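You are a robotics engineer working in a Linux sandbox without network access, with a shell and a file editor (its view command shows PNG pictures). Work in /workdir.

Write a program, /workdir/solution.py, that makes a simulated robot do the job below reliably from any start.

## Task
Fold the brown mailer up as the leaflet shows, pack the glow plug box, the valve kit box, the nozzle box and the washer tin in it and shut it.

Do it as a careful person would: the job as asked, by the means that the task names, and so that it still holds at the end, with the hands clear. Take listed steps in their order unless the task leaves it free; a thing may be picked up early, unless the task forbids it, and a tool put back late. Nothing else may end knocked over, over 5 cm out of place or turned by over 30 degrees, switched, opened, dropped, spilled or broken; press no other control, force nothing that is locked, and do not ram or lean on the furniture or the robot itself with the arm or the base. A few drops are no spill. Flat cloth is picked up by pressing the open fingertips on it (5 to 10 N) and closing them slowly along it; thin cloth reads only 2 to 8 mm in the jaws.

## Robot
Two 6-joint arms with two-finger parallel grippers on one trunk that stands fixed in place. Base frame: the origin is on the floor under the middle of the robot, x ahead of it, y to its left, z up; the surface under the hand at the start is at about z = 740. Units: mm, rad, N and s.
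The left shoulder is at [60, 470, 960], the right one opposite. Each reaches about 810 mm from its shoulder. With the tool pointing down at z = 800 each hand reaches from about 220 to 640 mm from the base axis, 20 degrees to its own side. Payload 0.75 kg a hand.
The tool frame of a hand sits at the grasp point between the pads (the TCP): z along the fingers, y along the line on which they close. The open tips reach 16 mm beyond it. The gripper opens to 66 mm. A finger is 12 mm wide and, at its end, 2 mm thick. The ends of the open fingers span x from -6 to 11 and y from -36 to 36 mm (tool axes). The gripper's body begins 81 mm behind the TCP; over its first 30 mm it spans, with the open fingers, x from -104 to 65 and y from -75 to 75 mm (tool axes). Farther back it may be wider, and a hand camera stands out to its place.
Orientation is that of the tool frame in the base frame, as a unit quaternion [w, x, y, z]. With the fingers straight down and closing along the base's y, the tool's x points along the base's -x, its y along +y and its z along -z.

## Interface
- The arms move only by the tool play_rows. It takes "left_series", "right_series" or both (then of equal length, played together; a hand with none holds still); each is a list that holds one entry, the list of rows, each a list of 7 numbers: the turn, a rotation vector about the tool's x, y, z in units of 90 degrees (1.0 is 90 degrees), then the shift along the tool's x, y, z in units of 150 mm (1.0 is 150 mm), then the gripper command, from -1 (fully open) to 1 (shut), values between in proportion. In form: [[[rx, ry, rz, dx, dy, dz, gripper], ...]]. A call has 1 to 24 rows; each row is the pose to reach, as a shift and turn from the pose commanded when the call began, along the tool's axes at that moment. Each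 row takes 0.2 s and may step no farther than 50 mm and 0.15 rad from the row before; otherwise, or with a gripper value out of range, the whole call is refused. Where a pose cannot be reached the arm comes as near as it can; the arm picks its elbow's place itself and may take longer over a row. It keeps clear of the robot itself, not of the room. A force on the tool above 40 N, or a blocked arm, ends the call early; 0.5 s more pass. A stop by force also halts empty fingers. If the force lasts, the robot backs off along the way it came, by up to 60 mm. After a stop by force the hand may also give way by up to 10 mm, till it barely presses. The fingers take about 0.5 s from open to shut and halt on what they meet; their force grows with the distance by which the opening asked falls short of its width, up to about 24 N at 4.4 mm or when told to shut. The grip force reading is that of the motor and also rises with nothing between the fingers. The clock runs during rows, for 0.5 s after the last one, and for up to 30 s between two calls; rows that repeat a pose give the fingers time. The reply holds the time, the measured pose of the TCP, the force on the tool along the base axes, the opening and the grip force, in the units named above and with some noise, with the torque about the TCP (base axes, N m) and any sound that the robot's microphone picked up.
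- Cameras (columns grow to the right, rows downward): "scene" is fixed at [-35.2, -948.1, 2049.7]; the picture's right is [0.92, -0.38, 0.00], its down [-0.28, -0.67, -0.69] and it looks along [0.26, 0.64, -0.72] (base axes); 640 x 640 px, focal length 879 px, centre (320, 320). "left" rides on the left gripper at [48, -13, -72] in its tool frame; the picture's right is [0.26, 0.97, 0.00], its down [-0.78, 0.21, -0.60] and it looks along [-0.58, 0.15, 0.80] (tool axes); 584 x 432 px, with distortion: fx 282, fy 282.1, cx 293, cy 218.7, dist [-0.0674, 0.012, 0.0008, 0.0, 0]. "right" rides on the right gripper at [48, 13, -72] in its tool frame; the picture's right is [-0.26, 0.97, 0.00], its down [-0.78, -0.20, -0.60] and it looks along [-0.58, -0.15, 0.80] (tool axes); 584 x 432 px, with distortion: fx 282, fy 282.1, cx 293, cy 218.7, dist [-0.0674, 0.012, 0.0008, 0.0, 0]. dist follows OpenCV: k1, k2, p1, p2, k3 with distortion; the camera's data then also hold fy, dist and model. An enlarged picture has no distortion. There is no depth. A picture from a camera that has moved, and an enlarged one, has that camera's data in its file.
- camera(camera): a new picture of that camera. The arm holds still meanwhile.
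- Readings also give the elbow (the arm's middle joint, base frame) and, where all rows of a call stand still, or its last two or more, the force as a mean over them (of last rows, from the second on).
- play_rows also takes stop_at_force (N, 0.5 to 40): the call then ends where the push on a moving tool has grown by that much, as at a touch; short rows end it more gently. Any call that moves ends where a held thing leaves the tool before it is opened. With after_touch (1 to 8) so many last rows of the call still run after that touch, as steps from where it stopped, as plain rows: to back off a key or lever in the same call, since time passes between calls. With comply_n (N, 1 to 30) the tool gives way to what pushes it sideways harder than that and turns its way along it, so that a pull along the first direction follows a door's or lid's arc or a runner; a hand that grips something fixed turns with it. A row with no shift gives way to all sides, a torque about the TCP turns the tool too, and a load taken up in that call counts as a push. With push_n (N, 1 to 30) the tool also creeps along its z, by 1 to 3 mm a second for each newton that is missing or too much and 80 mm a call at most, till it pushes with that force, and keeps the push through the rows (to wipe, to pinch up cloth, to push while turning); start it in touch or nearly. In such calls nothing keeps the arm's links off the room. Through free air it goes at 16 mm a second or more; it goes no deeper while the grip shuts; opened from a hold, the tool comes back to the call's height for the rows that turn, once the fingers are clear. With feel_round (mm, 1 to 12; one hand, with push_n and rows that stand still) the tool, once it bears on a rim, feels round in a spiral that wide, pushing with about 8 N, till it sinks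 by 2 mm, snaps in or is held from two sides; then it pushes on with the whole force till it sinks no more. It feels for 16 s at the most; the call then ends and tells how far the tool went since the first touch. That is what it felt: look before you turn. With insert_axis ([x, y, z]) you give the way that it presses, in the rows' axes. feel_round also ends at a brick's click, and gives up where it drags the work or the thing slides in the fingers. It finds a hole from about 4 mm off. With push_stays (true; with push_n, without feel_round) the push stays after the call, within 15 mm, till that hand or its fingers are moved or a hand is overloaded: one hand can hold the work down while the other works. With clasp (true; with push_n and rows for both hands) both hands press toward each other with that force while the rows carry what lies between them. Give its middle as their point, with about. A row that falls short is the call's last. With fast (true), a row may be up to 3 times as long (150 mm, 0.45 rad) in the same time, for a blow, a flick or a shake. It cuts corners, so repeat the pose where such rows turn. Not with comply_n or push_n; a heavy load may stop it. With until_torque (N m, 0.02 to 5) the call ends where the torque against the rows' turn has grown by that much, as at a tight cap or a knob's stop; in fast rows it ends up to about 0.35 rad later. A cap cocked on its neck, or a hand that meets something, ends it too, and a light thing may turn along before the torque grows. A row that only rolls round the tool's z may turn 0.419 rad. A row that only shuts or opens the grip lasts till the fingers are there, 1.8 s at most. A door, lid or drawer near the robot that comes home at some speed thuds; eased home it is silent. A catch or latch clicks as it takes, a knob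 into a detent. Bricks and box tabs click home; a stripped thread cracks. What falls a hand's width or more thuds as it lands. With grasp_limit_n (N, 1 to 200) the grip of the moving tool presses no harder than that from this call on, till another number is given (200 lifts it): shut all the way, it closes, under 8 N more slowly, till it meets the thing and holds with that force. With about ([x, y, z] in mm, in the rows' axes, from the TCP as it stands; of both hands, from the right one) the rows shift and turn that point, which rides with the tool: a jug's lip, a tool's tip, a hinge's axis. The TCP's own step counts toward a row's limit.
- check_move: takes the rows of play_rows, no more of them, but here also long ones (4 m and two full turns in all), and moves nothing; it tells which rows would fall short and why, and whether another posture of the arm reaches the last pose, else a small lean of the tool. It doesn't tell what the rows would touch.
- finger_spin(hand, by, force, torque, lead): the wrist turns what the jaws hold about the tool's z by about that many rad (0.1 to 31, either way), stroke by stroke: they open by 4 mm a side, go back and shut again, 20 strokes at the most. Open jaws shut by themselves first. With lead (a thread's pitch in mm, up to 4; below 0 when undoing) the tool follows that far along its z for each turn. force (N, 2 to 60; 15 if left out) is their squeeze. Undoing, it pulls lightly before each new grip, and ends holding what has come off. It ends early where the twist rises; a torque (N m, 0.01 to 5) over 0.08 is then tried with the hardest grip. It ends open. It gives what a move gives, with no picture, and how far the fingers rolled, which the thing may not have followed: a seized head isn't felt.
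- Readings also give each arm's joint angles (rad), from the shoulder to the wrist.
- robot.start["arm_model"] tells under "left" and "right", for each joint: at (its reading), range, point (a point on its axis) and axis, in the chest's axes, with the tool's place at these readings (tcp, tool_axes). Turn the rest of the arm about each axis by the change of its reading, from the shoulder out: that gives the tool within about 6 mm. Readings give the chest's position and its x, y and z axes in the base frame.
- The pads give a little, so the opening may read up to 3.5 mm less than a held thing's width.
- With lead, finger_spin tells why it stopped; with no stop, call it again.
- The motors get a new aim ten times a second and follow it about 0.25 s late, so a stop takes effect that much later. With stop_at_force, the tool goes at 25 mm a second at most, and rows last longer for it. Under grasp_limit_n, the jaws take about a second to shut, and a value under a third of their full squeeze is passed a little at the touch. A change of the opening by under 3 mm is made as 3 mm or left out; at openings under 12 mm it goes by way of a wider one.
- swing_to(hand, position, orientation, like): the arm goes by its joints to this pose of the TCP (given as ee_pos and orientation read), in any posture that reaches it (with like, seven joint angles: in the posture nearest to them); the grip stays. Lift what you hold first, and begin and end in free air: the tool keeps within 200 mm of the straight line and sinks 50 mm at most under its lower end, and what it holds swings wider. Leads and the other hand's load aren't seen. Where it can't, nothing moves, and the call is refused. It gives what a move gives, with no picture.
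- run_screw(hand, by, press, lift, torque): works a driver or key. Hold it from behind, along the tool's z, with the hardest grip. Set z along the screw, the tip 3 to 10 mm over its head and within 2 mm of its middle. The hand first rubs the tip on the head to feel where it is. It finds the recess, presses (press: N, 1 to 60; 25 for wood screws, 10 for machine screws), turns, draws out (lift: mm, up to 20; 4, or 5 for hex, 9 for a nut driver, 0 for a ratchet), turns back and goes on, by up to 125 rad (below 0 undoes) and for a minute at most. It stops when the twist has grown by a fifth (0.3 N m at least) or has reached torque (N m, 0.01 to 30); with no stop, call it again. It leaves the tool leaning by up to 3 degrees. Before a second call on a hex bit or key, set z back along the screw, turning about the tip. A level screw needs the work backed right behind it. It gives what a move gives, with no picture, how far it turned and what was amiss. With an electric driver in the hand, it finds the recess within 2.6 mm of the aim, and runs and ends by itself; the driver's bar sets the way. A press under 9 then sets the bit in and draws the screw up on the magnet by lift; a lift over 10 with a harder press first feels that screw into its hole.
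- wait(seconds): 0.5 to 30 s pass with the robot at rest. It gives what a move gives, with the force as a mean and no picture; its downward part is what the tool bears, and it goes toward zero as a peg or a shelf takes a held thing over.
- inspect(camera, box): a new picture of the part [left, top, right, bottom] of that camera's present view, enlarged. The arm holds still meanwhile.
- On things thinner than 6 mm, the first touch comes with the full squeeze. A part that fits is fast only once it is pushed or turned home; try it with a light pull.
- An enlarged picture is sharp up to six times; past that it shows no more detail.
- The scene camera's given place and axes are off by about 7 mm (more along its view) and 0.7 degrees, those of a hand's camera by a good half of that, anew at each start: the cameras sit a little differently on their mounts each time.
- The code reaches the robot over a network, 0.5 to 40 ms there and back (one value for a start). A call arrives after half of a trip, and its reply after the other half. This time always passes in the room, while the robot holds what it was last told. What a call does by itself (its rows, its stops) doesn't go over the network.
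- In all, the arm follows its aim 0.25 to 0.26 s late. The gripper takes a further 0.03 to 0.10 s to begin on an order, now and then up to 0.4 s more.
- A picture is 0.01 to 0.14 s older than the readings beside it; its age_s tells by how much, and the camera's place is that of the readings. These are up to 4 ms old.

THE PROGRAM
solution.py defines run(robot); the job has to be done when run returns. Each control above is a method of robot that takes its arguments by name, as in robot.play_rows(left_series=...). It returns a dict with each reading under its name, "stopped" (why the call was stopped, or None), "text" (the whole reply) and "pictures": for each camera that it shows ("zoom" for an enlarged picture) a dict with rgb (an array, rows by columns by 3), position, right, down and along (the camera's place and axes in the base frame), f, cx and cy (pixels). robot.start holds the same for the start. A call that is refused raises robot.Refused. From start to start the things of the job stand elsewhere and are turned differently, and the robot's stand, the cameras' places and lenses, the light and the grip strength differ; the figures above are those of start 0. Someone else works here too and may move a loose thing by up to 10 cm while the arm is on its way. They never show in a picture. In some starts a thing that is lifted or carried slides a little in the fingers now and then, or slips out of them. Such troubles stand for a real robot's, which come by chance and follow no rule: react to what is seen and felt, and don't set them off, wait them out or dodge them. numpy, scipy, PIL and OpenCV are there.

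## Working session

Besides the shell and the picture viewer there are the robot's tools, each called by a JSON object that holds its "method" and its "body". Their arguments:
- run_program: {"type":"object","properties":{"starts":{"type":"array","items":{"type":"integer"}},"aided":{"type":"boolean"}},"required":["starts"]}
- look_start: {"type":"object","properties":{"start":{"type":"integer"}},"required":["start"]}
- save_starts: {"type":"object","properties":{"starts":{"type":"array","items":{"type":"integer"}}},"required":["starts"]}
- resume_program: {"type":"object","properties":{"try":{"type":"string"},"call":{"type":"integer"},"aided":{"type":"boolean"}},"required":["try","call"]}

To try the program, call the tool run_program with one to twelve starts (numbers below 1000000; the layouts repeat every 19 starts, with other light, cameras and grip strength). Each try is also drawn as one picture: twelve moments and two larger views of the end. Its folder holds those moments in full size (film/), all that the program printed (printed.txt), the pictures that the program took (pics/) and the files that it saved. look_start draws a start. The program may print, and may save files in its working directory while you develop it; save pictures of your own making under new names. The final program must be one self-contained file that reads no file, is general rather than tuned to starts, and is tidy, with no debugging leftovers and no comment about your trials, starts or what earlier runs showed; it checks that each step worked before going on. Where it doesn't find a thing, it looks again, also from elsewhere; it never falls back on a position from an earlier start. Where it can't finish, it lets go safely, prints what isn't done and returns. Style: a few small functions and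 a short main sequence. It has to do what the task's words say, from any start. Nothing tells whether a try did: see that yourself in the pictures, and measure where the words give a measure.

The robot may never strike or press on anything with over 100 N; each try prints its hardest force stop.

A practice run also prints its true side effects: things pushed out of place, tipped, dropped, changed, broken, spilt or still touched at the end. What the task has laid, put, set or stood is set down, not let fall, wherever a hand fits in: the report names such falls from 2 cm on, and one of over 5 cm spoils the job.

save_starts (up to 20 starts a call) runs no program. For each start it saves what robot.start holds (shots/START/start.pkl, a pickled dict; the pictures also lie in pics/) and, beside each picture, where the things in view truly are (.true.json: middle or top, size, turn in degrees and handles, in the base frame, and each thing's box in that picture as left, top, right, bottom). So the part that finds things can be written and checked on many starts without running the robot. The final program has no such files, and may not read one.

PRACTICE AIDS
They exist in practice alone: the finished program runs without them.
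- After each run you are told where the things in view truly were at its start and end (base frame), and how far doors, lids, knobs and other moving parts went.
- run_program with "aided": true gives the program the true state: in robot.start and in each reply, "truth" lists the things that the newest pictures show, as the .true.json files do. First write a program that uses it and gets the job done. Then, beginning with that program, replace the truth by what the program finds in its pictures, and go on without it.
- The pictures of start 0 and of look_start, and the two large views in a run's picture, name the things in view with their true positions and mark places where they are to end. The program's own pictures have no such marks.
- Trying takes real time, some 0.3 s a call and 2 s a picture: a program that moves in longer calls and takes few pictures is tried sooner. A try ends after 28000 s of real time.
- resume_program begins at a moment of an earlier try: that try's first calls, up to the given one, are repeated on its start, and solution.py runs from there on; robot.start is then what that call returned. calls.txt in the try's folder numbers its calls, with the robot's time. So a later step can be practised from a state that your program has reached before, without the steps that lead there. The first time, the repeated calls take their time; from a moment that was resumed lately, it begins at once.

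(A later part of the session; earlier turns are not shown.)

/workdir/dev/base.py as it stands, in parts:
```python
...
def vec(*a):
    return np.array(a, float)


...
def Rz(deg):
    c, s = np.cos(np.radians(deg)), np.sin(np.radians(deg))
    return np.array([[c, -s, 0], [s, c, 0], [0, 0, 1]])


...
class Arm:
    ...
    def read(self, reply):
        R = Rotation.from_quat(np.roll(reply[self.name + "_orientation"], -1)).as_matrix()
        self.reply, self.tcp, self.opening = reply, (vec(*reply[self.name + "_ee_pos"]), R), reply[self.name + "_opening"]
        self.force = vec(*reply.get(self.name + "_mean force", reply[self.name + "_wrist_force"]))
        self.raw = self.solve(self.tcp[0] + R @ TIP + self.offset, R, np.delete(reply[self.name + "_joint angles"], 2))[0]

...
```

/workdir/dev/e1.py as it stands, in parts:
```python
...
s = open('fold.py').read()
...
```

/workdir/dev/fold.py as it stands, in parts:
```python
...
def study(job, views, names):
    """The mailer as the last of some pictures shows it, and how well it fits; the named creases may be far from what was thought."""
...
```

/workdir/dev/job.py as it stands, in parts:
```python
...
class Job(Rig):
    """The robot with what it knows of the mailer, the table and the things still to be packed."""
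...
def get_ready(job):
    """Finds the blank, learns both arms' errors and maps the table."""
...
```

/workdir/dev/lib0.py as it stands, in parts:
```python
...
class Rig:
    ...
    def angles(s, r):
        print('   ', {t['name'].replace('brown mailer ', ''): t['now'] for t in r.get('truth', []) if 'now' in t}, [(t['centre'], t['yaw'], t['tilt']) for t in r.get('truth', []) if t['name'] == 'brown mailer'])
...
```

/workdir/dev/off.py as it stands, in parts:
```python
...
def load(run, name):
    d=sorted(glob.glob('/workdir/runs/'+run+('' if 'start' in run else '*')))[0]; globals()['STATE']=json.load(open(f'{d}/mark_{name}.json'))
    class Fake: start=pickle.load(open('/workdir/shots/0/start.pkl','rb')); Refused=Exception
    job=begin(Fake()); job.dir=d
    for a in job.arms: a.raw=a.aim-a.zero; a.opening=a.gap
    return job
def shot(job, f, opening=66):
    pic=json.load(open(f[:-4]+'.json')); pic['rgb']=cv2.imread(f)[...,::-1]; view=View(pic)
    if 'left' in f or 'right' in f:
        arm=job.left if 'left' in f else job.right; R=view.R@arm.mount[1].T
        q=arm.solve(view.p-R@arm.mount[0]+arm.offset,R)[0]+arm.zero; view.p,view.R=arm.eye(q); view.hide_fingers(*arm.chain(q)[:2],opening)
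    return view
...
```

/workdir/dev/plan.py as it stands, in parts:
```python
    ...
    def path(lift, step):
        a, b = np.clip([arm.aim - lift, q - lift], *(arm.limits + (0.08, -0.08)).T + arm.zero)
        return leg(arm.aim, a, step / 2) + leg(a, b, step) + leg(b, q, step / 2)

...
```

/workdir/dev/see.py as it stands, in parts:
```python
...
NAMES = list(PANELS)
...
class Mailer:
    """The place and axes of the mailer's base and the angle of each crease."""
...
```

```bash
cd /workdir/dev; cat fold.py sides.py
```

```text
def loose(job):
    angles = job.mailer.angles
    return [name for name in NAMES if angles["back" if name == "lid" else name] > 3 and name not in job.locked]


def refit(job, view, mailer, names=()):
    m, _ = fit(view, mailer.levelled(), dict.fromkeys([*names, *loose(job)], 6), (20, 12, 7, 4, 3, 2), (5, 5, 2, 0.008, 0.008, 0.02))
    index, matched = view.matched
    weight = 1 + 3 * np.isin(RIM_PANEL[index], [NAMES.index(name) for name in names]) * visible(view, m, index)[1] if len(index) else index
    quality = weight @ matched / max(weight.sum(), 30)
    for name in names:
        telling = ((RIM[index] - PANELS[name][1]) @ PANELS[name][2]) ** 2 * (RIM_PANEL[index] == NAMES.index(name))
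        m.doubts[name] = max(m.doubts[name], 4 * (telling @ matched <= 0.42 * telling.sum()))
    log('look', round(quality, 2), view.matched[1].sum(), job.mailer.R.T @ (m.p - job.mailer.p), round(m.bearing - job.mailer.bearing, 1))
    overlay(view, m, '%03d' % job.robot.n)
    return m, quality


def look(job, arm):
    """Sets the mailer's place right by what the hand sees from where it is. Tells whether the mailer may still be there."""
    view = job.picture(arm)
    mailer, quality = refit(job, view, job.mailer)
    if quality > 0.45:
        job.mailer = mailer
    return quality > 0.25 or len(view.matched[0]) < 60 or FAKE(job)


def arrive(job, arm, q, laden=False):
    """Takes the hand to where a move begins and checks on the mailer. A view that was in doubt before has had a survey to settle it."""
    if job.held:
        hold(job, job.held)
    go(job, arm, q, laden)
    if job.real and not look(job, arm) and np.abs(q - job.doubted).max() > 0.2:
        job.doubted = q
        raise Failed("the mailer does not seem to be where it was")


def vantage(job, arm, names, tried):
    """Takes the hand to a new place from which its camera sees the mailer well, and the named panels best."""
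    def worth(k):
        view.p, view.R = arm.eye(q[k])
        seen, clear = visible(view, job.mailer, among)
        uv = view.project(P)
        n = (view.project(P + cross(out, normal)) - uv)[:, ::-1] * (1, -1)
        facing = (abs(((P - view.p) * normal).sum(1)) / 70 - 0.7).clip(0, 1)
        J = ((view.project(nudged) - uv) * n).sum(2) * seen * facing * (0.6 + 0.7 * clear) / (np.linalg.norm(n, axis=1) + 1e-6)
        doubt = np.log(np.diag(np.linalg.inv(J @ J.T / 16 + np.eye(len(J)))) + 0.015)
        return -doubt[:3].sum() - 1.7 * doubt[3:3 + len(names)].sum() - cost[k]

    view, among = View(job.robot.start["pictures"][arm.name], arm.eye(arm.q)), slice(None, None, 3)
    view.hide_fingers(*arm.pose, 66)
    (P, out, normal), angles = (a[among] for a in job.mailer.rim(view.p)), job.mailer.angles
    nudged = np.array([job.mailer.bent({name: angles.get(name, 0) + 4}).rim(view.p)[0][among]
                       for name in dict.fromkeys(["dx", "dy", "turn", *names, *loose(job)])])
    target = np.mean([P.mean(0)] + [job.mailer.frame(name)[0] for name in names], 0)
    p = job.station(arm, target, HANDS, 320)
    q, room = arm.solve(p, HANDS, arm.aim)
    cost = strain(q, room) + np.linalg.norm(q - arm.aim, axis=1) / 6 + crowding(job, arm, p, HANDS, 66, job.mailer, (), 30)
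    cost += 3 * (0.8 + HANDS[:, 2] @ arm.mount[1][:, 2]).clip(0)
    cost += sum((2 - np.linalg.norm(p + HANDS @ arm.mount[0] - eye, axis=1) / 90).clip(0, 1) * 3 for eye in tried)
    usable = np.flatnonzero(cost < cost.min() + 1)
    go(job, arm, q[max(usable[::len(usable) // 60 + 1], key=worth)])


def study(job, views, names):
    """The mailer as the last of some pictures shows it, and how well it fits; the named creases may be far from what was thought."""
    best = refit(job, views[-1], job.mailer, names)
    creases = dict.fromkeys(names, 35 / max(1, len(names)) ** 0.3)
    for enough, doubts in ((0.75, {"dx": 40, "dy": 40, "turn": 12, **creases}), (0.55, {"dx": 70, "dy": 70, "turn": 45})):
        if best[1] < enough:
            best = max(best, refit(job, views[-1], overlap(views, job.mailer.levelled(), doubts), names), key=lambda found: found[1])
    return best


def survey(job, *names):
    """Finds the mailer's place anew from good viewpoints, and measures the named creases. Tells whether all of them were clearly seen."""
    if not job.real:
        return True
    views, unclear = [], names
    for k in range(5):
        vantage(job, job.arm, unclear, [view.p for view in views])
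        views.append(job.picture(job.arm))
        mailer, quality = study(job, views[-2:], unclear)
        for name in unclear: log('gauge', name, round(mailer.angles[name]), round(mailer.doubts[name], 1), T(job, name)[name])
        if quality > 0.6 - 0.04 * k:
            doubts = [mailer.doubts[name] for name in unclear]
            job.mailer, unclear = mailer, [name for name, doubt in zip(unclear, doubts) if doubt > 2 + 1.4 * k]
            if not unclear:
                return max(doubts, default=0) < 4
    raise Failed("the mailer could not be made out")


def lever(job, name, spots):
    """With one fingertip pressed down behind the crease and the other at the panel's edge, the hand rolls and raises the panel."""
    def pose(place, roll, up=0, press=0, shut=False):
        (spot, spin, skew, pitch), (p, R) = place, job.mailer.bent({name: 0}).frame(name)
        axes, gap = Ry(-roll) @ Rz(skew) @ Rx(pitch) @ Rz(spin) @ DOWN, span + back * (1 if shut else 1.6)
        tip = vec(fix - back, spot, 1.5 + up + abs(pitch) / 12) + gap / 2 * np.sign(axes[0, 1]) * axes[:, 1] * (1, -1, 1)
        return p + R @ tip, R @ axes, span - roll / 10 + start * (-0.12 if stiff else 0.1) if shut else gap, -press * UP

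    def build(most, *place):
        return ([pose(place, 0, 60)] + [pose(place, roll) for roll in (-2, most / 2, most)],
                [job.mailer.bent({name: start + most * k / 2}) for k in (0, 0, 1, 2)])

    def miss():
        (p, R), (crease, axes) = arm.pose, job.mailer.bent({name: 0}).frame(name)
        return (p - crease) @ axes[:, 0] - abs(R[:, 1] @ axes[:, 0]) * arm.opening / 2 + back

    arm, start, fix, stiff = job.arm, job.mailer.angles[name], 0, name == "front"
    span = width(name) * np.cos(np.radians(start)) + start / 40
    back = min(8, (66 - span) / 1.6)
    unbacked = {spot: 3 * (job.bench.support(placed(vec(70, spot, 0), *job.mailer.bent({name: 0}).frame(name)))[0] < 15) for spot in spots}
    options = [((less + abs(skew) + abs(pitch) / 2 + abs(skew * pitch) / 4) / 10 + unbacked[spot],
                50 - less - start / 3 * (not stiff), spot, spin, skew, pitch)
               for less, spot, spin, skew, pitch in product((0, 6, 12), spots, (90, -90), (0, -10, 10), (0, -8, 8, -16, 16))]
    (most, *place), like = choose(job, arm, build, options, [name])
    arrive(job, arm, arm.solve(*pose(place, -2, 25 + start)[:2], like)[0])
    for k in range(3):
        job.move(arm, pose(place, 3, 10))
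        job.move(arm, pose(place, 3), pose(place, 3, 0, 12), step=4, rest=1); log('landed', round(miss(), 1), arm.force)
        if abs(miss()) < 2.2 or k == 2:
            break
        fix -= 0.45 * miss()
    press = 26
    job.move(arm, pose(place, -1.2, 0, press - 3), pose(place, -2.4, 0, press), step=4); dbg(job, 'set')
    job.move(arm, pose(place, -2.2, 0, press, True), step=2, rest=1, grasp_limit_n=10); dbg(job, 'shut'); log('edge', arm.opening, round(miss(), 1), arm.force)
    for rolls in np.split(np.linspace(0, most, 14), (2, 5, 8, 11)):
        job.move(arm, *[pose(place, roll, 0, press, True) for roll in rolls], step=10); dbg(job, 'roll')
        press = np.clip(press + 25 + 5 * stiff - np.linalg.norm(arm.force), 15, 26 + 8 * stiff)
    log('rolled', arm.opening, round(press), arm.force)
    job.move(arm, pose(place, most - 5, 0, 12, True), pose(place, most - 10, 0, 6), pose(place, most / 2, 0, 4), step=10); dbg(job, 'peak')
    job.move(arm, pose(place, most / 4), pose(place, 0, 8), pose(place, 0, 62), grasp_limit_n=200)
    return min(start + 18, 36)


def bear(job, arm, spot, gap, force, stances, touched=(), ahead=()):
    """Presses both fingertips on a spot of the mailer, clear of the states that lie ahead. Stances are (cost, lean, its bearing)."""
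    def pose(lean, toward, spin, up=0, out=0, press=0):
        R = job.mailer.R @ hand(lean, toward, toward + spin)
        return job.mailer.at(*spot) + (up + 5 * np.sin(np.radians(lean))) * UP - out * R[:, 2], R, gap, -press * UP

    def build(*stance):
        return [pose(*stance, 20, 55)] + [pose(*stance)] * (1 + len(ahead)), [job.mailer.bent(state) for state in ({}, {}, *ahead)]

    def overhang(*stance):
        return max(0, 205 + arm.offset[0] - placed(BODY, *pose(*stance)[:2])[:, 0].min())

    options = [(cost + overhang(*stance, spin) / 25, *stance, spin) for cost, *stance in stances for spin in (0, 180)]
    stance, like = choose(job, arm, build, options, touched)
    arrive(job, arm, like)
    job.move(arm, pose(*stance, 18, 40), pose(*stance, 12), pose(*stance, 6), step=20)
    job.move(arm, pose(*stance), pose(*stance, press=force), step=4, rest=2)


def let_go(job, arm):
    p, R = arm.chain(arm.aim)[:2]
    job.move(arm, (p, R, None, np.zeros(3)), (p + 3 * UP,), (p + 10 * UP,))
    withdraw(job, arm, 80)


def withdraw(job, arm, distance):
    """Draws the hand back along its fingers, or as nearly so as the arm can."""
    p, R = arm.chain(arm.aim)[:2]
    for way in (-R[:, 2], (UP - R[:, 2]) / 1.7, UP):
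        with suppress(Failed):
            return job.move(arm, (p - 15 * R[:, 2],), (p + distance * way,))


def steps(course, size):
    """Crease angles along a course, which gives a list of angles for each crease, at most size degrees apart."""
    keys = np.array(list(course.values()), float).T
    rows = [keys[:1]] + [np.linspace(a, b, int(np.abs(b - a).max() / size) + 2)[1:] for a, b in zip(keys, keys[1:])]
    return [dict(zip(course, row)) for row in np.vstack(rows)]


def between(rows):
    """Four even steps from each row to the next."""
    return np.vstack([np.linspace(a, b, 5)[1:] for a, b in zip(rows, rows[1:])])


def twist(job, name, grips, course, touched=(), dwell=1.5):
    """Grips a panel by its faces and takes the creases along a course. Grips are (cost, u, v, slant in the panel's plane)."""
    def pose(angles, u, v, slant, flip, gap=0, out=0):
        p, R = first.bent(angles).frame(name)
        axes = R @ Rz(slant) @ Ry(-90) @ Rz(90 * flip)
        return p + R @ vec(u, v, 0) - out * axes[:, 2], axes, gap

    def astride(out, u, v, *rest):
        R, (p, axes) = pose(states[0], u, v, *rest)[1], first.frame(name)
        spread = (width(name) - u) * axes[:, 0] @ R[:, 1]
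        p, gap = p + axes @ vec(u, v, 0) + R @ vec(0, spread / 2, out * (u - width(name) - 25)), abs(spread) + 26
        return p + max(0, TABLE + 1 - placed(jaws(gap), p, R)[:, 2].min()) * UP, R, gap

    def build(*grip):
        return [astride(1.3, *grip), astride(0, *grip)] + [pose(s, *grip) for s in states], [first.bent(s) for s in [{}, {}] + states]

    arm, first, states = job.arm, job.mailer, steps(course, 28)
    grip, like = choose(job, arm, build, [(*g, flip) for g in grips for flip in (1, -1)], [name, *touched])
    arrive(job, arm, like)
    first = job.mailer
    job.move(arm, astride(1, *grip), astride(0, *grip), step=12)
    job.move(arm, pose(states[0], *grip, 16), step=5, rest=1)
    job.move(arm, pose(states[0], *grip), rest=3, grasp_limit_n=200); log('gripped', arm.opening)
    fine = steps({k: v[:-1] for k, v in course.items()}, 6)
    for k in range(0, len(fine), 8):
        if arm.opening < 0.8:
            raise Failed(f"the {name} panel is not in the grip")
        job.move(arm, *[pose(s, *grip) for s in fine[k:k + 8]], step=10)
        job.mailer = first.bent(fine[k:k + 4][-1])
    job.wait(dwell)
    job.move(arm, *[pose(s, *grip) for s in steps({k: v[-2:] for k, v in course.items()}, 9)], pose(states[-1], *grip, 30), rest=2)
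    job.mailer = first.bent(states[-1])
    withdraw(job, arm, 100 - grip[0])


def against(mailer, name, u, v, R):
    """Where the shut fingers touch a panel's outer face u from its crease, or else its far edge, and how steeply they meet that edge."""
    (p, axes), far = mailer.frame(name), width(name)
    x, y, z = np.moveaxis(axes.T @ R, -1, 0)
    ahead = cross(vec(0, 1, 0), z) / (np.hypot(z[..., :1], z[..., 2:]) + 1e-6)
    half = lambda way, k: abs((x * way).sum(-1, keepdims=True)) * (5 + 0.3 * k) + abs((y * way).sum(-1, keepdims=True)) * (2.4 + 0.4 * k)
    tip, flank = (half(ahead, k) * ahead - k * z for k in (0, far - u))
    steep = np.arctan2((flank - tip)[..., 2:], (flank - tip)[..., :1]).clip(0)
    local = np.where(steep > 0, vec(far, 0, 0) - flank * (1, 0, 1), (u - tip) * (1, 0, 0) - half(UP, 0) * UP)
    return p + (local + vec(0, v, -1.5)) @ axes.T, steep[..., 0]


def sweep(job, name, spots, course, release, touched=(), dwell=3):
    """Pushes a panel's outer face along a course with the shut fingers, and eases it back to the share release of the way.

    Spots are (cost, u, v); like the creases' angles, u and v may be lists of values along the way."""
    def state(f, spot):
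        now = lambda values: np.interp(f, np.linspace(0, 1, np.size(values)), np.ravel(values))
        return job.mailer.bent({k: now(v) for k, v in course.items()}), name, *map(now, spot)

    def stage(m, *spot, out=0):
        p, steep = against(m, *spot, HANDS)
        lifting = (1.4 - np.radians(m.angles[name]) - steep).clip(0) * (name == "front")
        rubbing = (0.5 - off_fingers(p, HANDS, 0, cloud(m, [name, *touched]))).clip(0)
        return p - out * HANDS[..., 2], steep + 8 * (steep - 1.25).clip(0) + 8 * lifting + rubbing / 2, min(out, 66), m

    def route(own, *spot):
        cost, hands, like = thread(job, arm, [stage(*state(0, spot), out=70)] + [stage(*state(f, spot)) for f in keys], [name, *touched])
        return own + cost, spot, Slerp(keys, Rotation.from_matrix(hands[1:])), like

    def pose(f, off=0, out=0):
        R, (m, *rest) = hands(f).as_matrix(), state(f, spot)
        return against(m, *rest, R)[0] - off * m.frame(name)[1][:, 2] * (1, 1, 0) - out * R[:, 2], R, 0, -m.angles.get("press", 0) * UP

    arm, span = job.arm, sum(np.abs(np.diff(v)).sum() for v in course.values())
    keys, fine = (np.linspace(0, 1, int(span / size) + 2) for size in (16, 6))
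    cost, spot, hands, like = min((route(*s) for s in spots), key=lambda r: r[0])
    job.costs.append(cost)
    if cost > 4:
        raise Failed(f"the {arm.name} hand has no way to fold the {name}")
    arrive(job, arm, like)
    job.move(arm, (None, None, 0), (), (), pose(0, 4, 20), pose(0, 4), step=14)
    job.move(arm, *map(pose, fine), step=15)
    job.wait(dwell); dbg(job, 'peak')
    job.move(arm, *map(pose, fine[fine > release][::-2]), pose(release, 4), step=20)
    withdraw(job, arm, 70)


def roll_over(job, side):
    """One finger bends the inner wall over the ears while the other backs the outer wall, till the two walls are pinched together.

    A row holds the three creases' angles, the finger's place on the inner wall, the hand's roll and the jaws' slack."""
    def state(row):
        return job.mailer.bent(dict(zip(names, row)))

    def pose(row, v, pitch, flip, out=0):
        (p, R), (foot, wall) = state(row).frame(names[2]), state(row).frame(names[0])
        axes = job.mailer.R @ Rz(90 if side == "L" else -90) @ Ry(row[4]) @ Rx(pitch)
        across = axes[:, 0]
        tip = p + R @ vec(row[3], v, -1.5 + 2.4 * min(0, R[:, 2] @ across))
        gap = min(66, ((tip - foot) @ wall[:, 2] + 1.5) / max(0.01, -wall[:, 2] @ across) + row[5])
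        return tip + across * gap / 2 + out * axes[:, 2], axes @ Rz(90 * flip) @ DOWN, gap

    def build(*option):
        return [pose(course[0], *option, 50)] + [pose(row, *option) for row in course], [job.mailer, *map(state, course)]

    arm, names = job.arm, [part + side for part in ("outer", "top", "inner")]
    outer, top, inner = (job.mailer.angles[name] for name in names)
    course = np.array([(outer - 6, top, inner, 36, 50, 12), (outer + 5, 62, 40, 36, 50, 9), (outer + 15, 62, 40, 36, 42, 0),
                       (89, 62, 40, 38, 22, 0), (90, 80, 52, 38, 4, 0), (90, 88, 62, 36, -4, 0), (90, 82, 84, 32, -4, 0)])
    options = [(abs(v) / 60 + abs(pitch) / 40, v, pitch, flip)
               for v, pitch, flip in product(range(-30, 31, 15), range(-30, 31, 6), (1, -1))]
    option, like = choose(job, arm, build, options, names + ["front ear" + side, "back ear" + side])
    arrive(job, arm, like)
    job.move(arm, pose(course[0], *option), step=15)
    job.move(arm, *[pose(row, *option) for row in between(course)], step=10)
    job.heard = ""
    for first in (6, 10, 3, 8, 12):
        clicked, rolls = "click" in job.heard, ((first, 18, 0), (first, 0, 0), (0, 0, 22), (-8, 0, 24), (-15, 0, 24))
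        stroke = [(*pose((90, 80, 100, 33, roll, 0), *option)[:2], gap, -force * UP) for roll, gap, force in rolls]
        job.move(arm, (None, None, 18, 0 * UP), *stroke, step=6, rest=1); tab(job, 'stroke')
        if clicked:
            break
    job.move(arm, (None, None, 0, 0 * UP))
    job.move(arm, (None, None, 40), rest=2); tab(job, 'free')
    job.move(arm, (*pose(course[-1], *option, 80)[:2], 66))


def until(job, name, least, action, *arguments):
    """Repeats an action, which tells the angle it should leave, till the camera shows a crease bent far enough."""
    for k in range(5):
        if job.mailer.angles[name] >= least - 1.5 * k:
            return
        job.mailer.angles[name] = action(job, name, *arguments)
        if not survey(job, name, *["lid"] * (name == "flap")) and action is fold_ear and k < 2:
            job.mailer.angles[name] = 0
    raise Failed(f"the {name} panel does not stay folded")


def hold(job, side, *touched):
    """The right hand holds the mailer down by a side that is finished or still flat. If it is there already, its press is checked."""
    arm, s, finished = job.right, 1 if side == "L" else -1, "outer" + side in job.locked
    spot, force = ((-14, 82 * s, 61), 23) if finished else ((0, 187 * s, 3), 31)
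    if job.held != side or np.linalg.norm(arm.pose[0] - job.mailer.at(*spot)) > 30:
        stand_back(job)
        as_seen_by_left = job.mailer
        if finished:
            stances = [(abs(lean - 62) / 15 + abs(skew) / 15, lean, 90 * s + skew) for lean in (62, 55, 48) for skew in (0, -8, 8)]
            bear(job, arm, spot, 48, 20, stances, [*job.locked, *touched])
        else:
            stances = [(abs(lean - 42) / 50 + abs(skew) / 100, lean, 90 * s + skew)
                       for lean in (52, 42, 30, 15) for skew in range(-45, 46, 15)]
            bear(job, arm, spot, 66, 25, stances, ahead=[{"back": angle} for angle in (80, 105, 130)])
        job.held, job.mailer = side, as_seen_by_left
    with suppress(Failed):
        for _ in range(3 * job.real):
            if (lack := force - np.linalg.norm(arm.force)) > 3:
                job.move(arm, (None, None, None, (arm.load - lack * UP).clip(-48)), rest=2); log('hold', round(lack), arm.load[2].round(), arm.force, job.mailer.R.T @ (arm.pose[0] - job.mailer.at(*spot)))


def heave(job, name):
    """Raises the back wall, and the lid with it, by its ear."""
    if job.mailer.angles[name] < 8:
        until(job, "back earL", 29, lever, (7,))
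    hold(job, "R")
    grips, ways = [(abs(slant + 37) / 30, 18, -3, slant) for slant in range(-55, -19, 6)], []
    for peak, first, middle, last, end in ((95, 60, 40, 15, 15), (95, 60, 50, 30, 15), (95, 48, 36, 15, 15),
                                           (87, 68, 58, 44, 17), (95, 60, 50, 30, 25), (87, 68, 58, 44, 30)):
        ear = first, (2 * first + middle) / 3, middle, (middle + last) / 2, last, end
        way = "back earL", grips, {name: (job.mailer.angles[name], 25, 50, 70, peak, 46), "back earL": ear}, [name, "wingL"]
        ways.append((rehearse(job, job.mailer, twist, *way), way))
        if ways[-1][0] < 2:
            break
    twist(job, *min(ways, key=lambda w: w[0])[1])
    return 45


def fold_wall(job, name):
    start = job.mailer.angles[name]
    if name == "back":
        spots = [(v / 100 - 0.2, (32, 27, 16, -10), (v, 20)) for v in (20, 70)]
        sweep(job, "lid", spots, {name: (start - 11, 160 + 4 * (start > 70))}, 0.15, ["wingL", "back", "flap"], 25)
        job.mailer.angles["back earL"] = 0
    else:
        spots = [((68 - v) / 70, (44, 44, 37, 37, 40), v) for v in (68, 45)]
        sweep(job, name, spots, {name: (start * 0.9, 156 + 4 * (start > 70))}, 0.25 * (start < 70), dwell=12)
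    return 84


def lift_ear(job):
    """Raises the ear by which the blank is moved and its back wall lifted, if it lies handy."""
    if rehearse(job, job.mailer, lever, "back earL", (7,)) < 2:
        until(job, "back earL", 31, lever, (7,))


def lift_front(job):
    until(job, "front", 30, lever, (-40, 40))


def raise_front(job):
    hold(job, "R")
    until(job, "front", 82, fold_wall)


def lift_back(job):
    until(job, "back", 38, heave)


def raise_back(job):
    until(job, "innerL", 24, lever, (0, -4, 4))
    hold(job, "R")
    until(job, "back", 83, fold_wall)


def fold_ear(job, name, v):
    start = job.mailer.angles[name] * (job.mailer.angles[name] > 65)
    sweep(job, name, [(0, (41, 38), v)], {name: (start - 14, 160)}, 0.5 * (not start))
    return 88


def fold_side(job, side):
    """Turns both ears in, raises the side wall and rolls it over them till its tabs click."""
    def course(*rows):
        return dict(zip(names, zip(*rows)))

    def grips(u, best):
        return [(abs(slant - best) / 50 + abs(v - best) / 100, u, s * v, s * slant) for slant in range(-16, 41, 8) for v in (8, 20, 32)]

    s, names, ears = 1 if side == "L" else -1, [part + side for part in ("outer", "top", "inner")], ["back ear" + side, "front ear" + side]
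    hold(job, "R" if side == "L" else "L")
    if job.mailer.angles[names[0]] < 25:
        until(job, names[2], 21 if job.locked else 16, lever, (0, -4, 4))
        for ear, v in zip(ears, (16, -16)):
            until(job, ear, 80, fold_ear, s * v)
        twist(job, names[2], grips(37, 8), course((2, 6, 62), (45, 6, 50), (92, 3, 28), (46, 2, 36)))
    if job.mailer.angles[names[1]] < 25:
        bending = course((62, 0, 3), (42, 60, 0), (34, 94, 0), (64, 58, 0), (48, 48, 10))
        twist(job, names[2], grips(-11, 32), bending, names + ears + ["front", "back"])
        job.mailer.angles.update(zip(names, (45, 44, 21)))
    if not job.locked:
        sweep(job, "front", [(0, 44, 50), (0, 44, -40)], {"front": (68, 100)}, 0, ears, 1)
        sweep(job, "flap", [(0, 20, 20)], {"back": (70, 98)}, 0.2, ["lid"], 1)
        job.mailer.angles.update(front=84, back=84)
    roll_over(job, side)
    if "click" not in job.heard:
        job.mailer.angles.update(zip(names, (55, 48, 52)))
        raise Failed("the side wall's tabs did not click home")
    job.locked += names + ears + ["front", "back"] * bool(job.locked)
    job.mailer.angles.update(dict.fromkeys(job.locked, 90))
```

```bash
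cd /workdir; cat > dev/mont.py <<'E'
import sys, cv2, numpy as np, glob, os
run, cols, sc = sys.argv[1], int(sys.argv[2]), float(sys.argv[3]); ims=[]
for n in sys.argv[4:]:
    f=glob.glob('/workdir/runs/%s/pics/%s_*.png'%(run,n))[0]; im=cv2.imread(f); im=(255*(im/255.)**.75).astype('u1'); im=cv2.resize(im,(int(584*sc),int(432*sc)),interpolation=cv2.INTER_AREA)
    cv2.putText(im,os.path.basename(f),(4,16),0,.5,(0,255,255),1); ims.append(im)
while len(ims)%cols: ims.append(ims[0]*0)
cv2.imwrite('/workdir/pics/m.png',np.vstack([np.hstack(ims[i:i+cols]) for i in range(0,len(ims),cols)]))
E
python3 dev/mont.py 108_start127 4 0.72 684 690 692 703 705 708 711 717 719 727 731 733
```

```text
(no output)
```

View /workdir/pics/m.png

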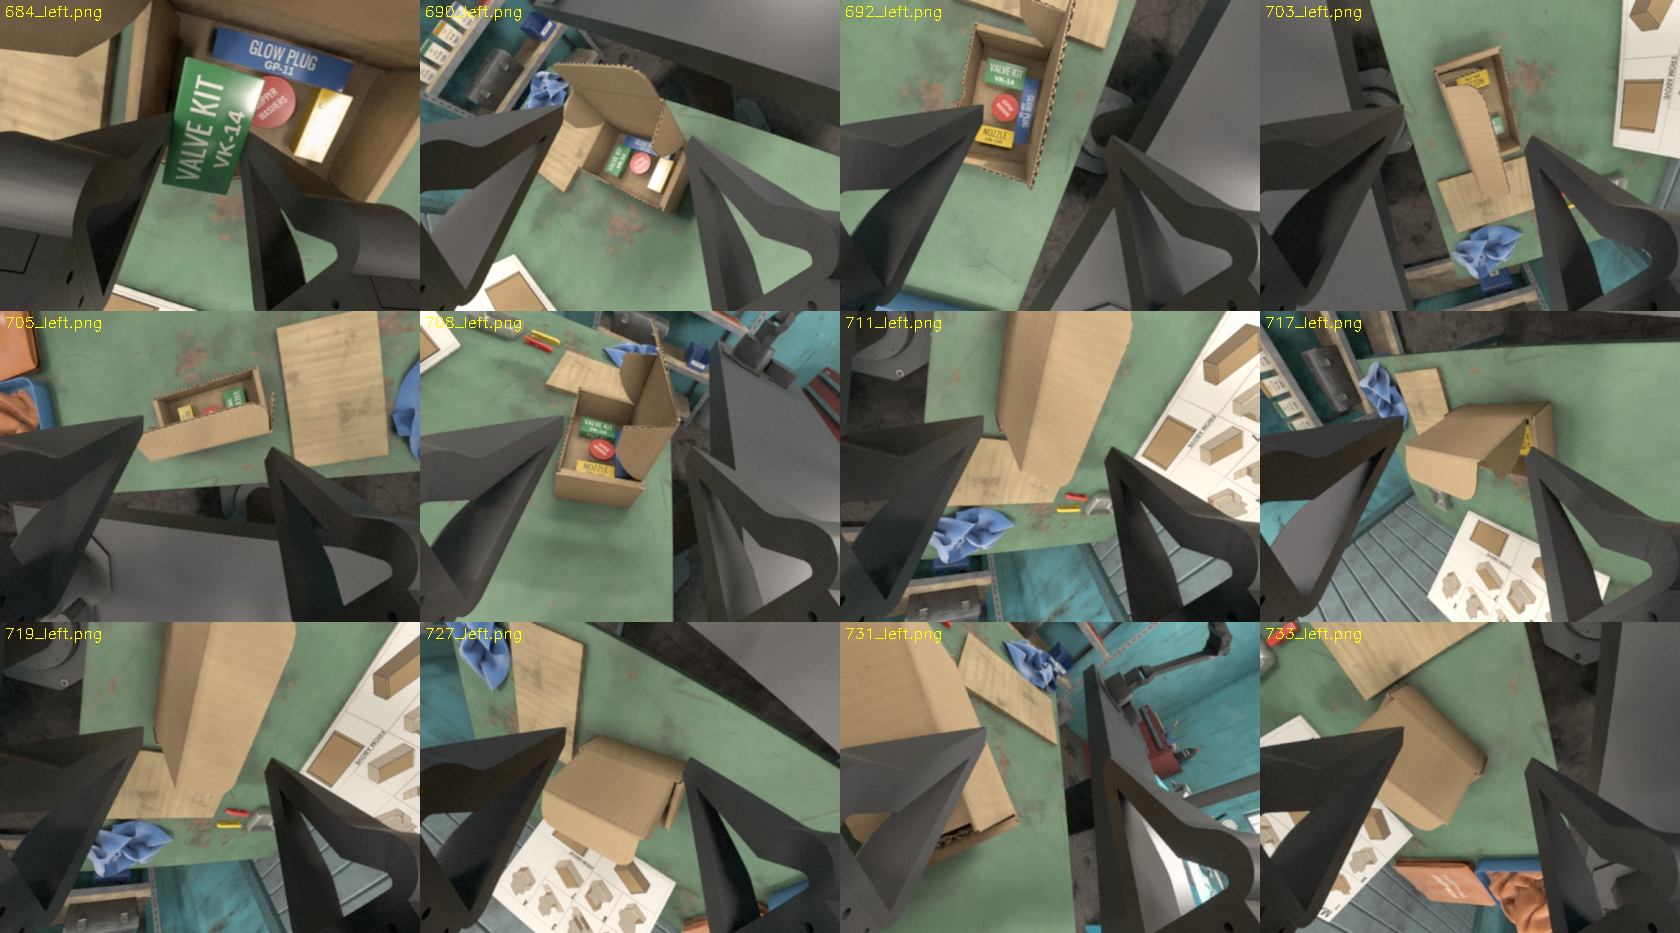

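```bash
cd /workdir/runs/108_start127; grep camera calls.txt | awk '{printf "%s:%d ", $1,$2}'; echo; ls pics/*.png | sort -t/ -k2 -n | sed 's/pics.//;s/.png//' | tr '\n' ' '
```

```text
3:3 5:6 7:6 9:7 11:8 13:9 15:10 17:11 20:17 22:19 24:21 26:23 28:25 30:27 32:29 35:36 51:58 53:62 69:84 75:99 85:116 87:120 103:143 105:148 118:168 123:194 128:206 136:236 139:245 150:268 152:273 155:282 165:316 174:331 176:338 189:355 191:360 204:378 209:389 215:404 223:448 226:455 229:462 238:521 247:536 252:585 258:597 267:625 270:634 279:659 281:665 292:686 304:709 312:726 319:742 340:792 349:808 354:822 360:835 372:863 379:882 388:906 401:929 406:947 411:956 425:976 428:984 441:1001 444:1007 458:1028 460:1035 468:1058 470:1063 478:1088 480:1093 482:1098 485:1107 488:1116 496:1139 498:1145 501:1153 503:1158 514:1179 526:1201 542:1238 554:1264 560:1278 569:1298 571:1302 576:1318 585:1333 587:1340 593:1355 598:1365 604:1381 610:1393 616:1408 622:1420 628:1434 634:1446 636:1452 646:1486 648:1490 651:1498 654:1506 660:1520 662:1527 670:1548 673:1556 675:1564 678:1573 682:1582 684:1588 686:1594 689:1604 693:1643 695:1650 699:1689 701:1696 
000_left 000_right 000_scene 003_scene 005_right 007_right 009_right 012_right 014_right 016_right 018_right 022_left 024_left 027_left 029_left 031_left 034_left 036_left 040_left 060_left 062_left 082_left 090_left 102_left 105_left 124_left 126_left 142_left 148_right 154_left 163_left 167_left 179_left 182_left 185_left 197_left 206_left 209_left 222_left 225_left 238_left 244_right 251_left 260_left 263_left 266_left 277_left 286_left 292_right 298_left 308_left 311_left 321_left 323_left 335_left 347_left 356_left 363_left 385_left 395_left 400_right 406_left 419_left 426_left 436_left 449_left 454_right 460_left 474_left 477_left 490_left 494_left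 508_left 510_left 518_left 521_left 529_left 531_left 533_left 536_left 539_left 548_left 550_left 553_left 555_left 566_left 579_left 595_left 608_left 614_left 623_right 625_right 631_left 640_left 642_left 648_left 653_left 659_left 666_left 672_left 678_left 684_left 690_left 692_left 703_left 705_left 708_left 711_left 717_left 719_left 727_left 731_left 733_left 736_left 740_left 742_left 744_left 747_left 752_left 754_left 758_left 760_left 
```

```bash
cd /workdir; python3 dev/mont.py 108_start127 4 0.72 406 419 426 436 449 454 460 474 477 490 550 553 555 566 579 595
```

```text
(no output)
```

View /workdir/pics/m.png

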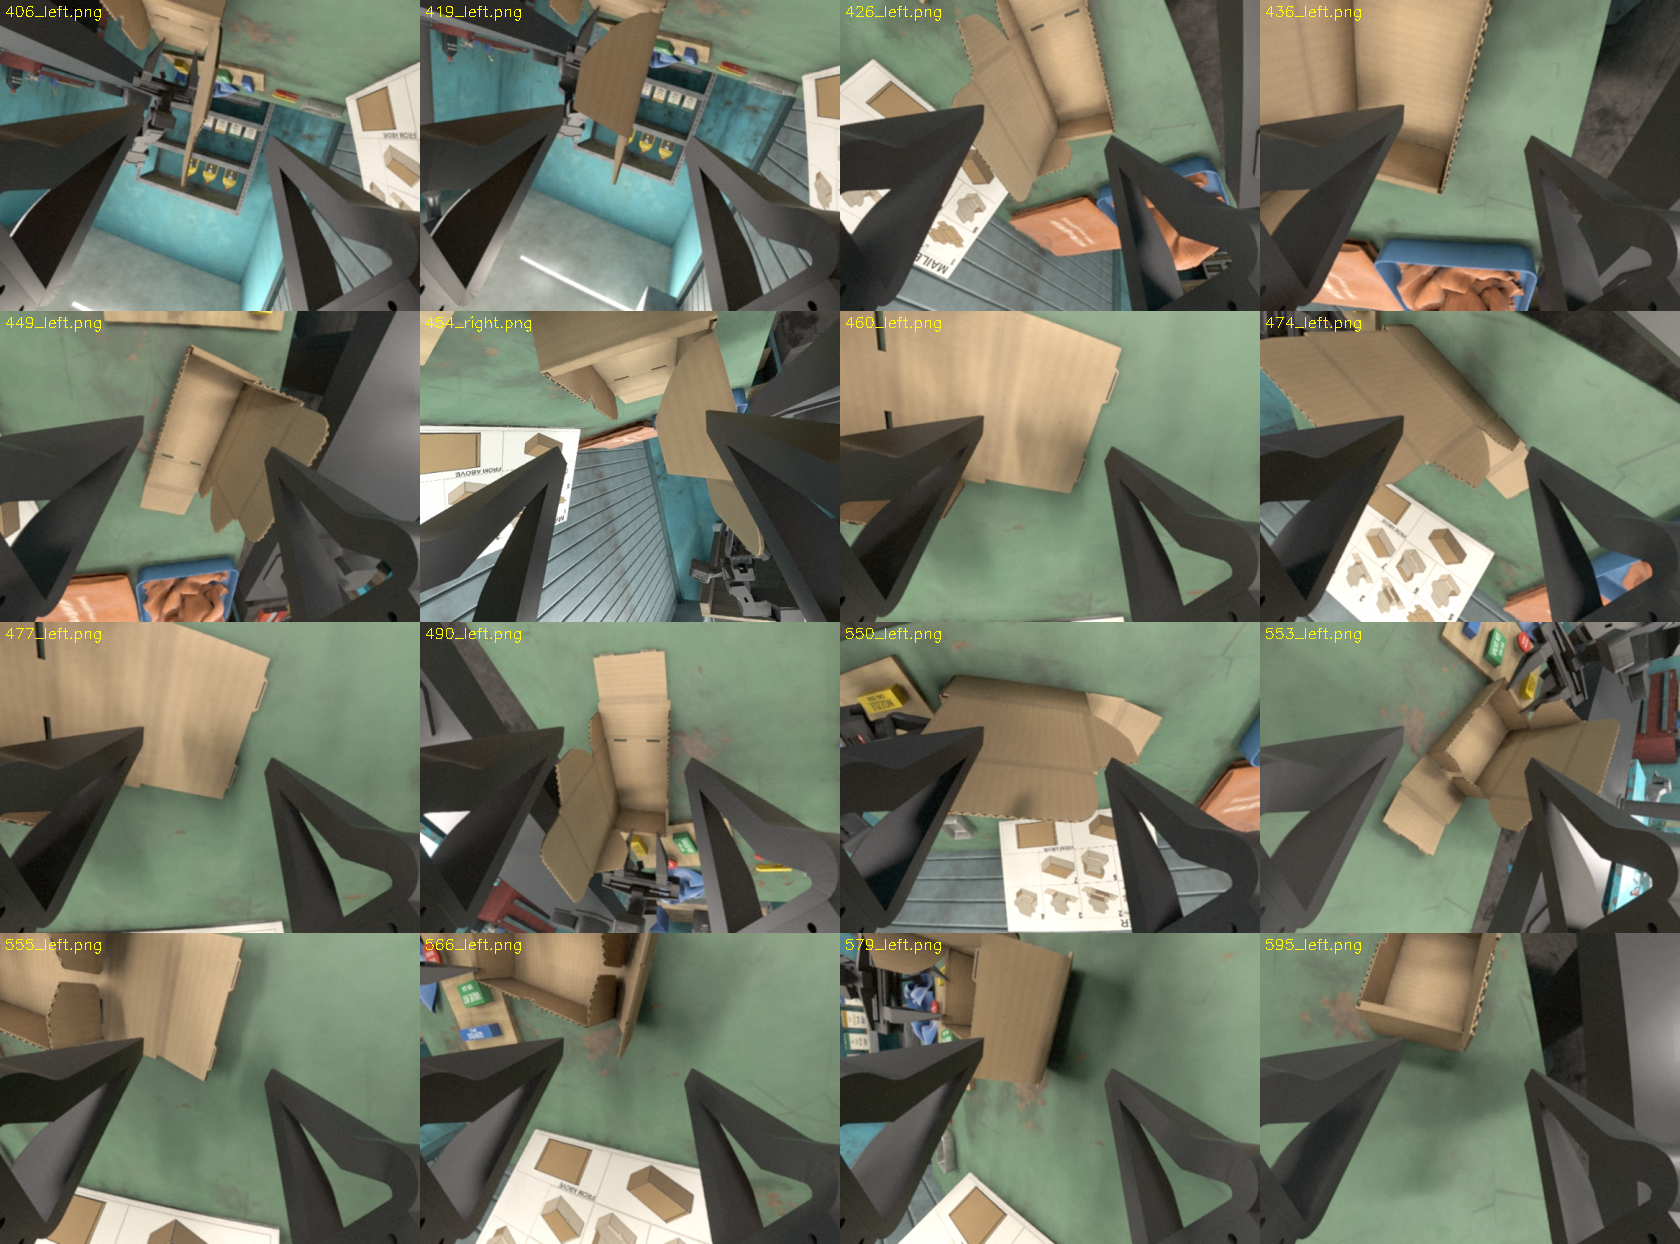

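```bash
cd /workdir/dev; ls /workdir/shots | tr '\n' ' '; cat > recal.py <<'E'
# rebuilds a job's calibration from a tidy run's pictures
exec(open('/workdir/dev/off.py').read())
def overlay(*a): pass
class Replay:
    n=0; Refused=Exception
    def __init__(s,d,start): s.start=start; s.fs=[f for f in sorted(glob.glob(d+'/pics/*.png'),key=lambda f:int(os.path.basename(f).split('_')[0])) if '/000_' not in f]; s.i=0
    def camera(s,camera):
        f=s.fs[s.i]; s.i+=1; assert camera in f,(camera,f)
        pic=json.load(open(f[:-4]+'.json')); pic['rgb']=cv2.imread(f)[...,::-1]; return {'pictures':{camera:pic}}
def recal(run,start):
    d='/workdir/runs/'+run
    job=Job(Replay(d,pickle.load(open('/workdir/shots/%d/start.pkl'%start,'rb')))); job.dir=d
    def swing(arm,q): arm.aim=q; arm.raw=q-arm.zero
    job.swing=swing
    get_ready(job); return job
E
```

```text
0 1 10 11 12 129 13 14 15 16 17 18 2 3 4 5 6 7 8 9 
```

{"method": "save_starts", "body": {"starts": [127]}}

```text
shots/127: start.pkl, pics/000_scene.true.json, pics/000_right.true.json, pics/000_left.true.json
```

```bash
cd /workdir/dev; cat > t127.py <<'E'
exec(open('/workdir/dev/recal.py').read())
job=recal('108_start127',127)
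pickle.dump({k:v for k,v in vars(job).items() if k not in('robot','swing','sides')},open('/tmp/j127.pkl','wb'))
E
python3 t127.py
```

```text
cal 0.94 [301.3 322.  740. ] 10.5 0.1 [  4.   11.2   0.3   2.2 -10.7  -6.1]
cal 0.94 [303.9 321.4 740. ] 10.2 1.0 [  2.6  10.1   5.5   3.5 -17.6  -6. ]
cal 0.94 [304.2 328.7 740. ] 9.8 1.2 [ -1.1   1.4   6.1  -0.7 -10.6   4.2]
cal 0.95 [301.9 327.8 740. ] 10.2 1.9 [-1.6 -0.4  8.9  2.2 -9.3 -2.9]
cal 0.95 [300.3 327.6 740. ] 10.3 1.7 [-0.7 -2.  11.7  3.6 -9.9 -5.6]
cal 0.96 [300.5 328.3 740. ] 10.1 1.6 [  1.2  -3.5  14.7   2.1 -13.7  -0.9]
cal 0.95 [300.7 328.3 740. ] 10.0 1.8 [  1.2  -4.1  15.6   1.6 -14.5   0.4]
lens [-4.6 -1.4  8.9]
cal 0.95 [305.2 328.7 740. ] 8.6 0.1 [ -1.4  -0.3  -9.1  40.3 -22.9  -5.5]
cal 0.96 [310.8 324.1 740. ] 8.2 3.5 [  4.8  16.1 -32.6  28.1 -17.   -4.7]
cal 0.88 [306.  322.1 740. ] 9.0 3.4 [  1.6   3.6  -5.8  42.2 -19.9   3.6]
cal 0.96 [305.7 321.5 740. ] 9.2 3.8 [  3.3   4.8  -7.5  43.  -17.2   6.6]
cal 0.92 [306.2 321.9 740. ] 9.2 3.6 [  1.9   6.1  -9.3  43.8 -15.8   4.6]
cal 0.94 [305.8 321.9 740. ] 9.3 3.3 [  1.1   4.4  -6.6  45.5 -16.7   5.8]
cal 0.89 [305.2 321.  740. ] 9.1 3.5 [  4.    3.2  -5.5  45.6 -18.3   4.8]
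lens [ 4.   0.9 -3.2]
offset [ 4.5 -7.2  0. ]
```

```bash
cd /workdir/dev; cat > t127b.py <<'E'
exec(open('/workdir/dev/recal.py').read())
job=Job.__new__(Job); vars(job).update(pickle.load(open('/tmp/j127.pkl','rb'))); job.robot=Replay(job.dir,None)
L=['outerL','topL','innerL','back earL','front earL']; Rr=[n[:-1]+'R' for n in L]
def go_(ns,p,b,angles,locked):
    job.locked=locked; job.mailer=Mailer(vec(*p,740),Rz(b),{**dict.fromkeys(NAMES,0.),**dict.fromkeys(locked,90),**angles})
    for n in ns:
        v=shot(job,glob.glob(job.dir+'/pics/%d_*.png'%n)[0]); QUIET.append(1)
        m,q=study(job,[v],['wingL']); QUIET.pop()
        print(n,round(q,2),m.p,round(m.bearing),{k:round(m.angles[k]) for k in ('wingL','wingR','lid','back','flap')},round(m.doubts['wingL'],1))
        if q>.55: job.mailer=m
go_([426,436],(400,200),-10,dict(front=86,back=86,wingL=96),L)
go_([449,454,474,490,494,508,518,529,531,533,536,548,553],(390,170),172,dict(front=86,back=86,wingL=96),L)
go_([608,614,631,640,642,648,690,692,708],job.mailer.p[:2],172,dict(wingR=90,wingL=86),L+Rr+['front','back'])
E
python3 t127b.py
```

```text
426 0.75 [381.8 284.8 741.2] -10 {'wingL': 93, 'wingR': 0, 'lid': -1, 'back': 88, 'flap': 0} 1.1
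436 0.62 [381.4 285.8 740.1] -10 {'wingL': 93, 'wingR': 0, 'lid': -1, 'back': 88, 'flap': 0} 6.0
449 0.79 [383.5 177.  740.5] 171 {'wingL': 93, 'wingR': 0, 'lid': -2, 'back': 90, 'flap': 0} 6.0
454 0.72 [387.2 170.7 737.2] 172 {'wingL': 104, 'wingR': 0, 'lid': -3, 'back': 91, 'flap': 0} 1.4
474 0.63 [384.7 176.3 741. ] 170 {'wingL': 103, 'wingR': 0, 'lid': -1, 'back': 90, 'flap': 0} 5.9
490 0.78 [383.6 169.8 742.1] 171 {'wingL': 94, 'wingR': 0, 'lid': 0, 'back': 88, 'flap': 0} 2.1
494 1.0 [383.6 168.9 739.5] 171 {'wingL': 94, 'wingR': 0, 'lid': 0, 'back': 88, 'flap': 0} 6.0
508 0.51 [383.3 169.8 740.6] 171 {'wingL': 92, 'wingR': 0, 'lid': -2, 'back': 91, 'flap': 0} 6.0
518 0.6 [383.7 170.1 739.3] 171 {'wingL': 93, 'wingR': 0, 'lid': -1, 'back': 89, 'flap': 0} 2.0
529 0.61 [382.6 171.2 738.7] 171 {'wingL': 89, 'wingR': 0, 'lid': -1, 'back': 88, 'flap': 0} 1.5
531 0.58 [382.8 169.7 740.4] 171 {'wingL': 92, 'wingR': 0, 'lid': -2, 'back': 90, 'flap': 0} 0.5
533 0.61 [385.2 171.3 740.4] 171 {'wingL': 91, 'wingR': 0, 'lid': 4, 'back': 85, 'flap': 0} 2.1
536 0.58 [384.1 167.2 741.8] 171 {'wingL': 91, 'wingR': 0, 'lid': 1, 'back': 87, 'flap': 0} 6.0
548 0.73 [385.  171.  740.4] 171 {'wingL': 92, 'wingR': 0, 'lid': 0, 'back': 88, 'flap': 0} 1.0
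553 0.63 [382.2 169.8 739.5] 171 {'wingL': 94, 'wingR': 0, 'lid': -2, 'back': 89, 'flap': 0} 1.5
608 0.56 [382.1 167.7 739.9] 170 {'wingL': 86, 'wingR': 88, 'lid': 0, 'back': 90, 'flap': 0} 6.0
614 0.63 [384.3 166.7 741.1] 170 {'wingL': 86, 'wingR': 94, 'lid': -2, 'back': 90, 'flap': 0} 5.9
631 0.61 [382.4 168.  740. ] 170 {'wingL': 87, 'wingR': 93, 'lid': -2, 'back': 90, 'flap': 0} 5.3
640 0.59 [382.2 182.4 740.5] -165 {'wingL': 76, 'wingR': 93, 'lid': -2, 'back': 90, 'flap': 0} 5.0
642 0.62 [381.1 180.7 739.9] -165 {'wingL': 76, 'wingR': 93, 'lid': -2, 'back': 90, 'flap': 0} 6.0
648 0.38 [275.3 243.6 739.9] -165 {'wingL': 71, 'wingR': 93, 'lid': -2, 'back': 90, 'flap': 0} 6.0
690 0.67 [384.  180.8 740.2] -164 {'wingL': 73, 'wingR': 95, 'lid': -1, 'back': 90, 'flap': 0} 2.6
692 0.56 [382.3 180.9 740.7] -164 {'wingL': 74, 'wingR': 93, 'lid': -2, 'back': 90, 'flap': 0} 1.4
708 0.64 [376.8 179.8 740.3] -164 {'wingL': 73, 'wingR': 93, 'lid': 2, 'back': 90, 'flap': 0} 2.9
```

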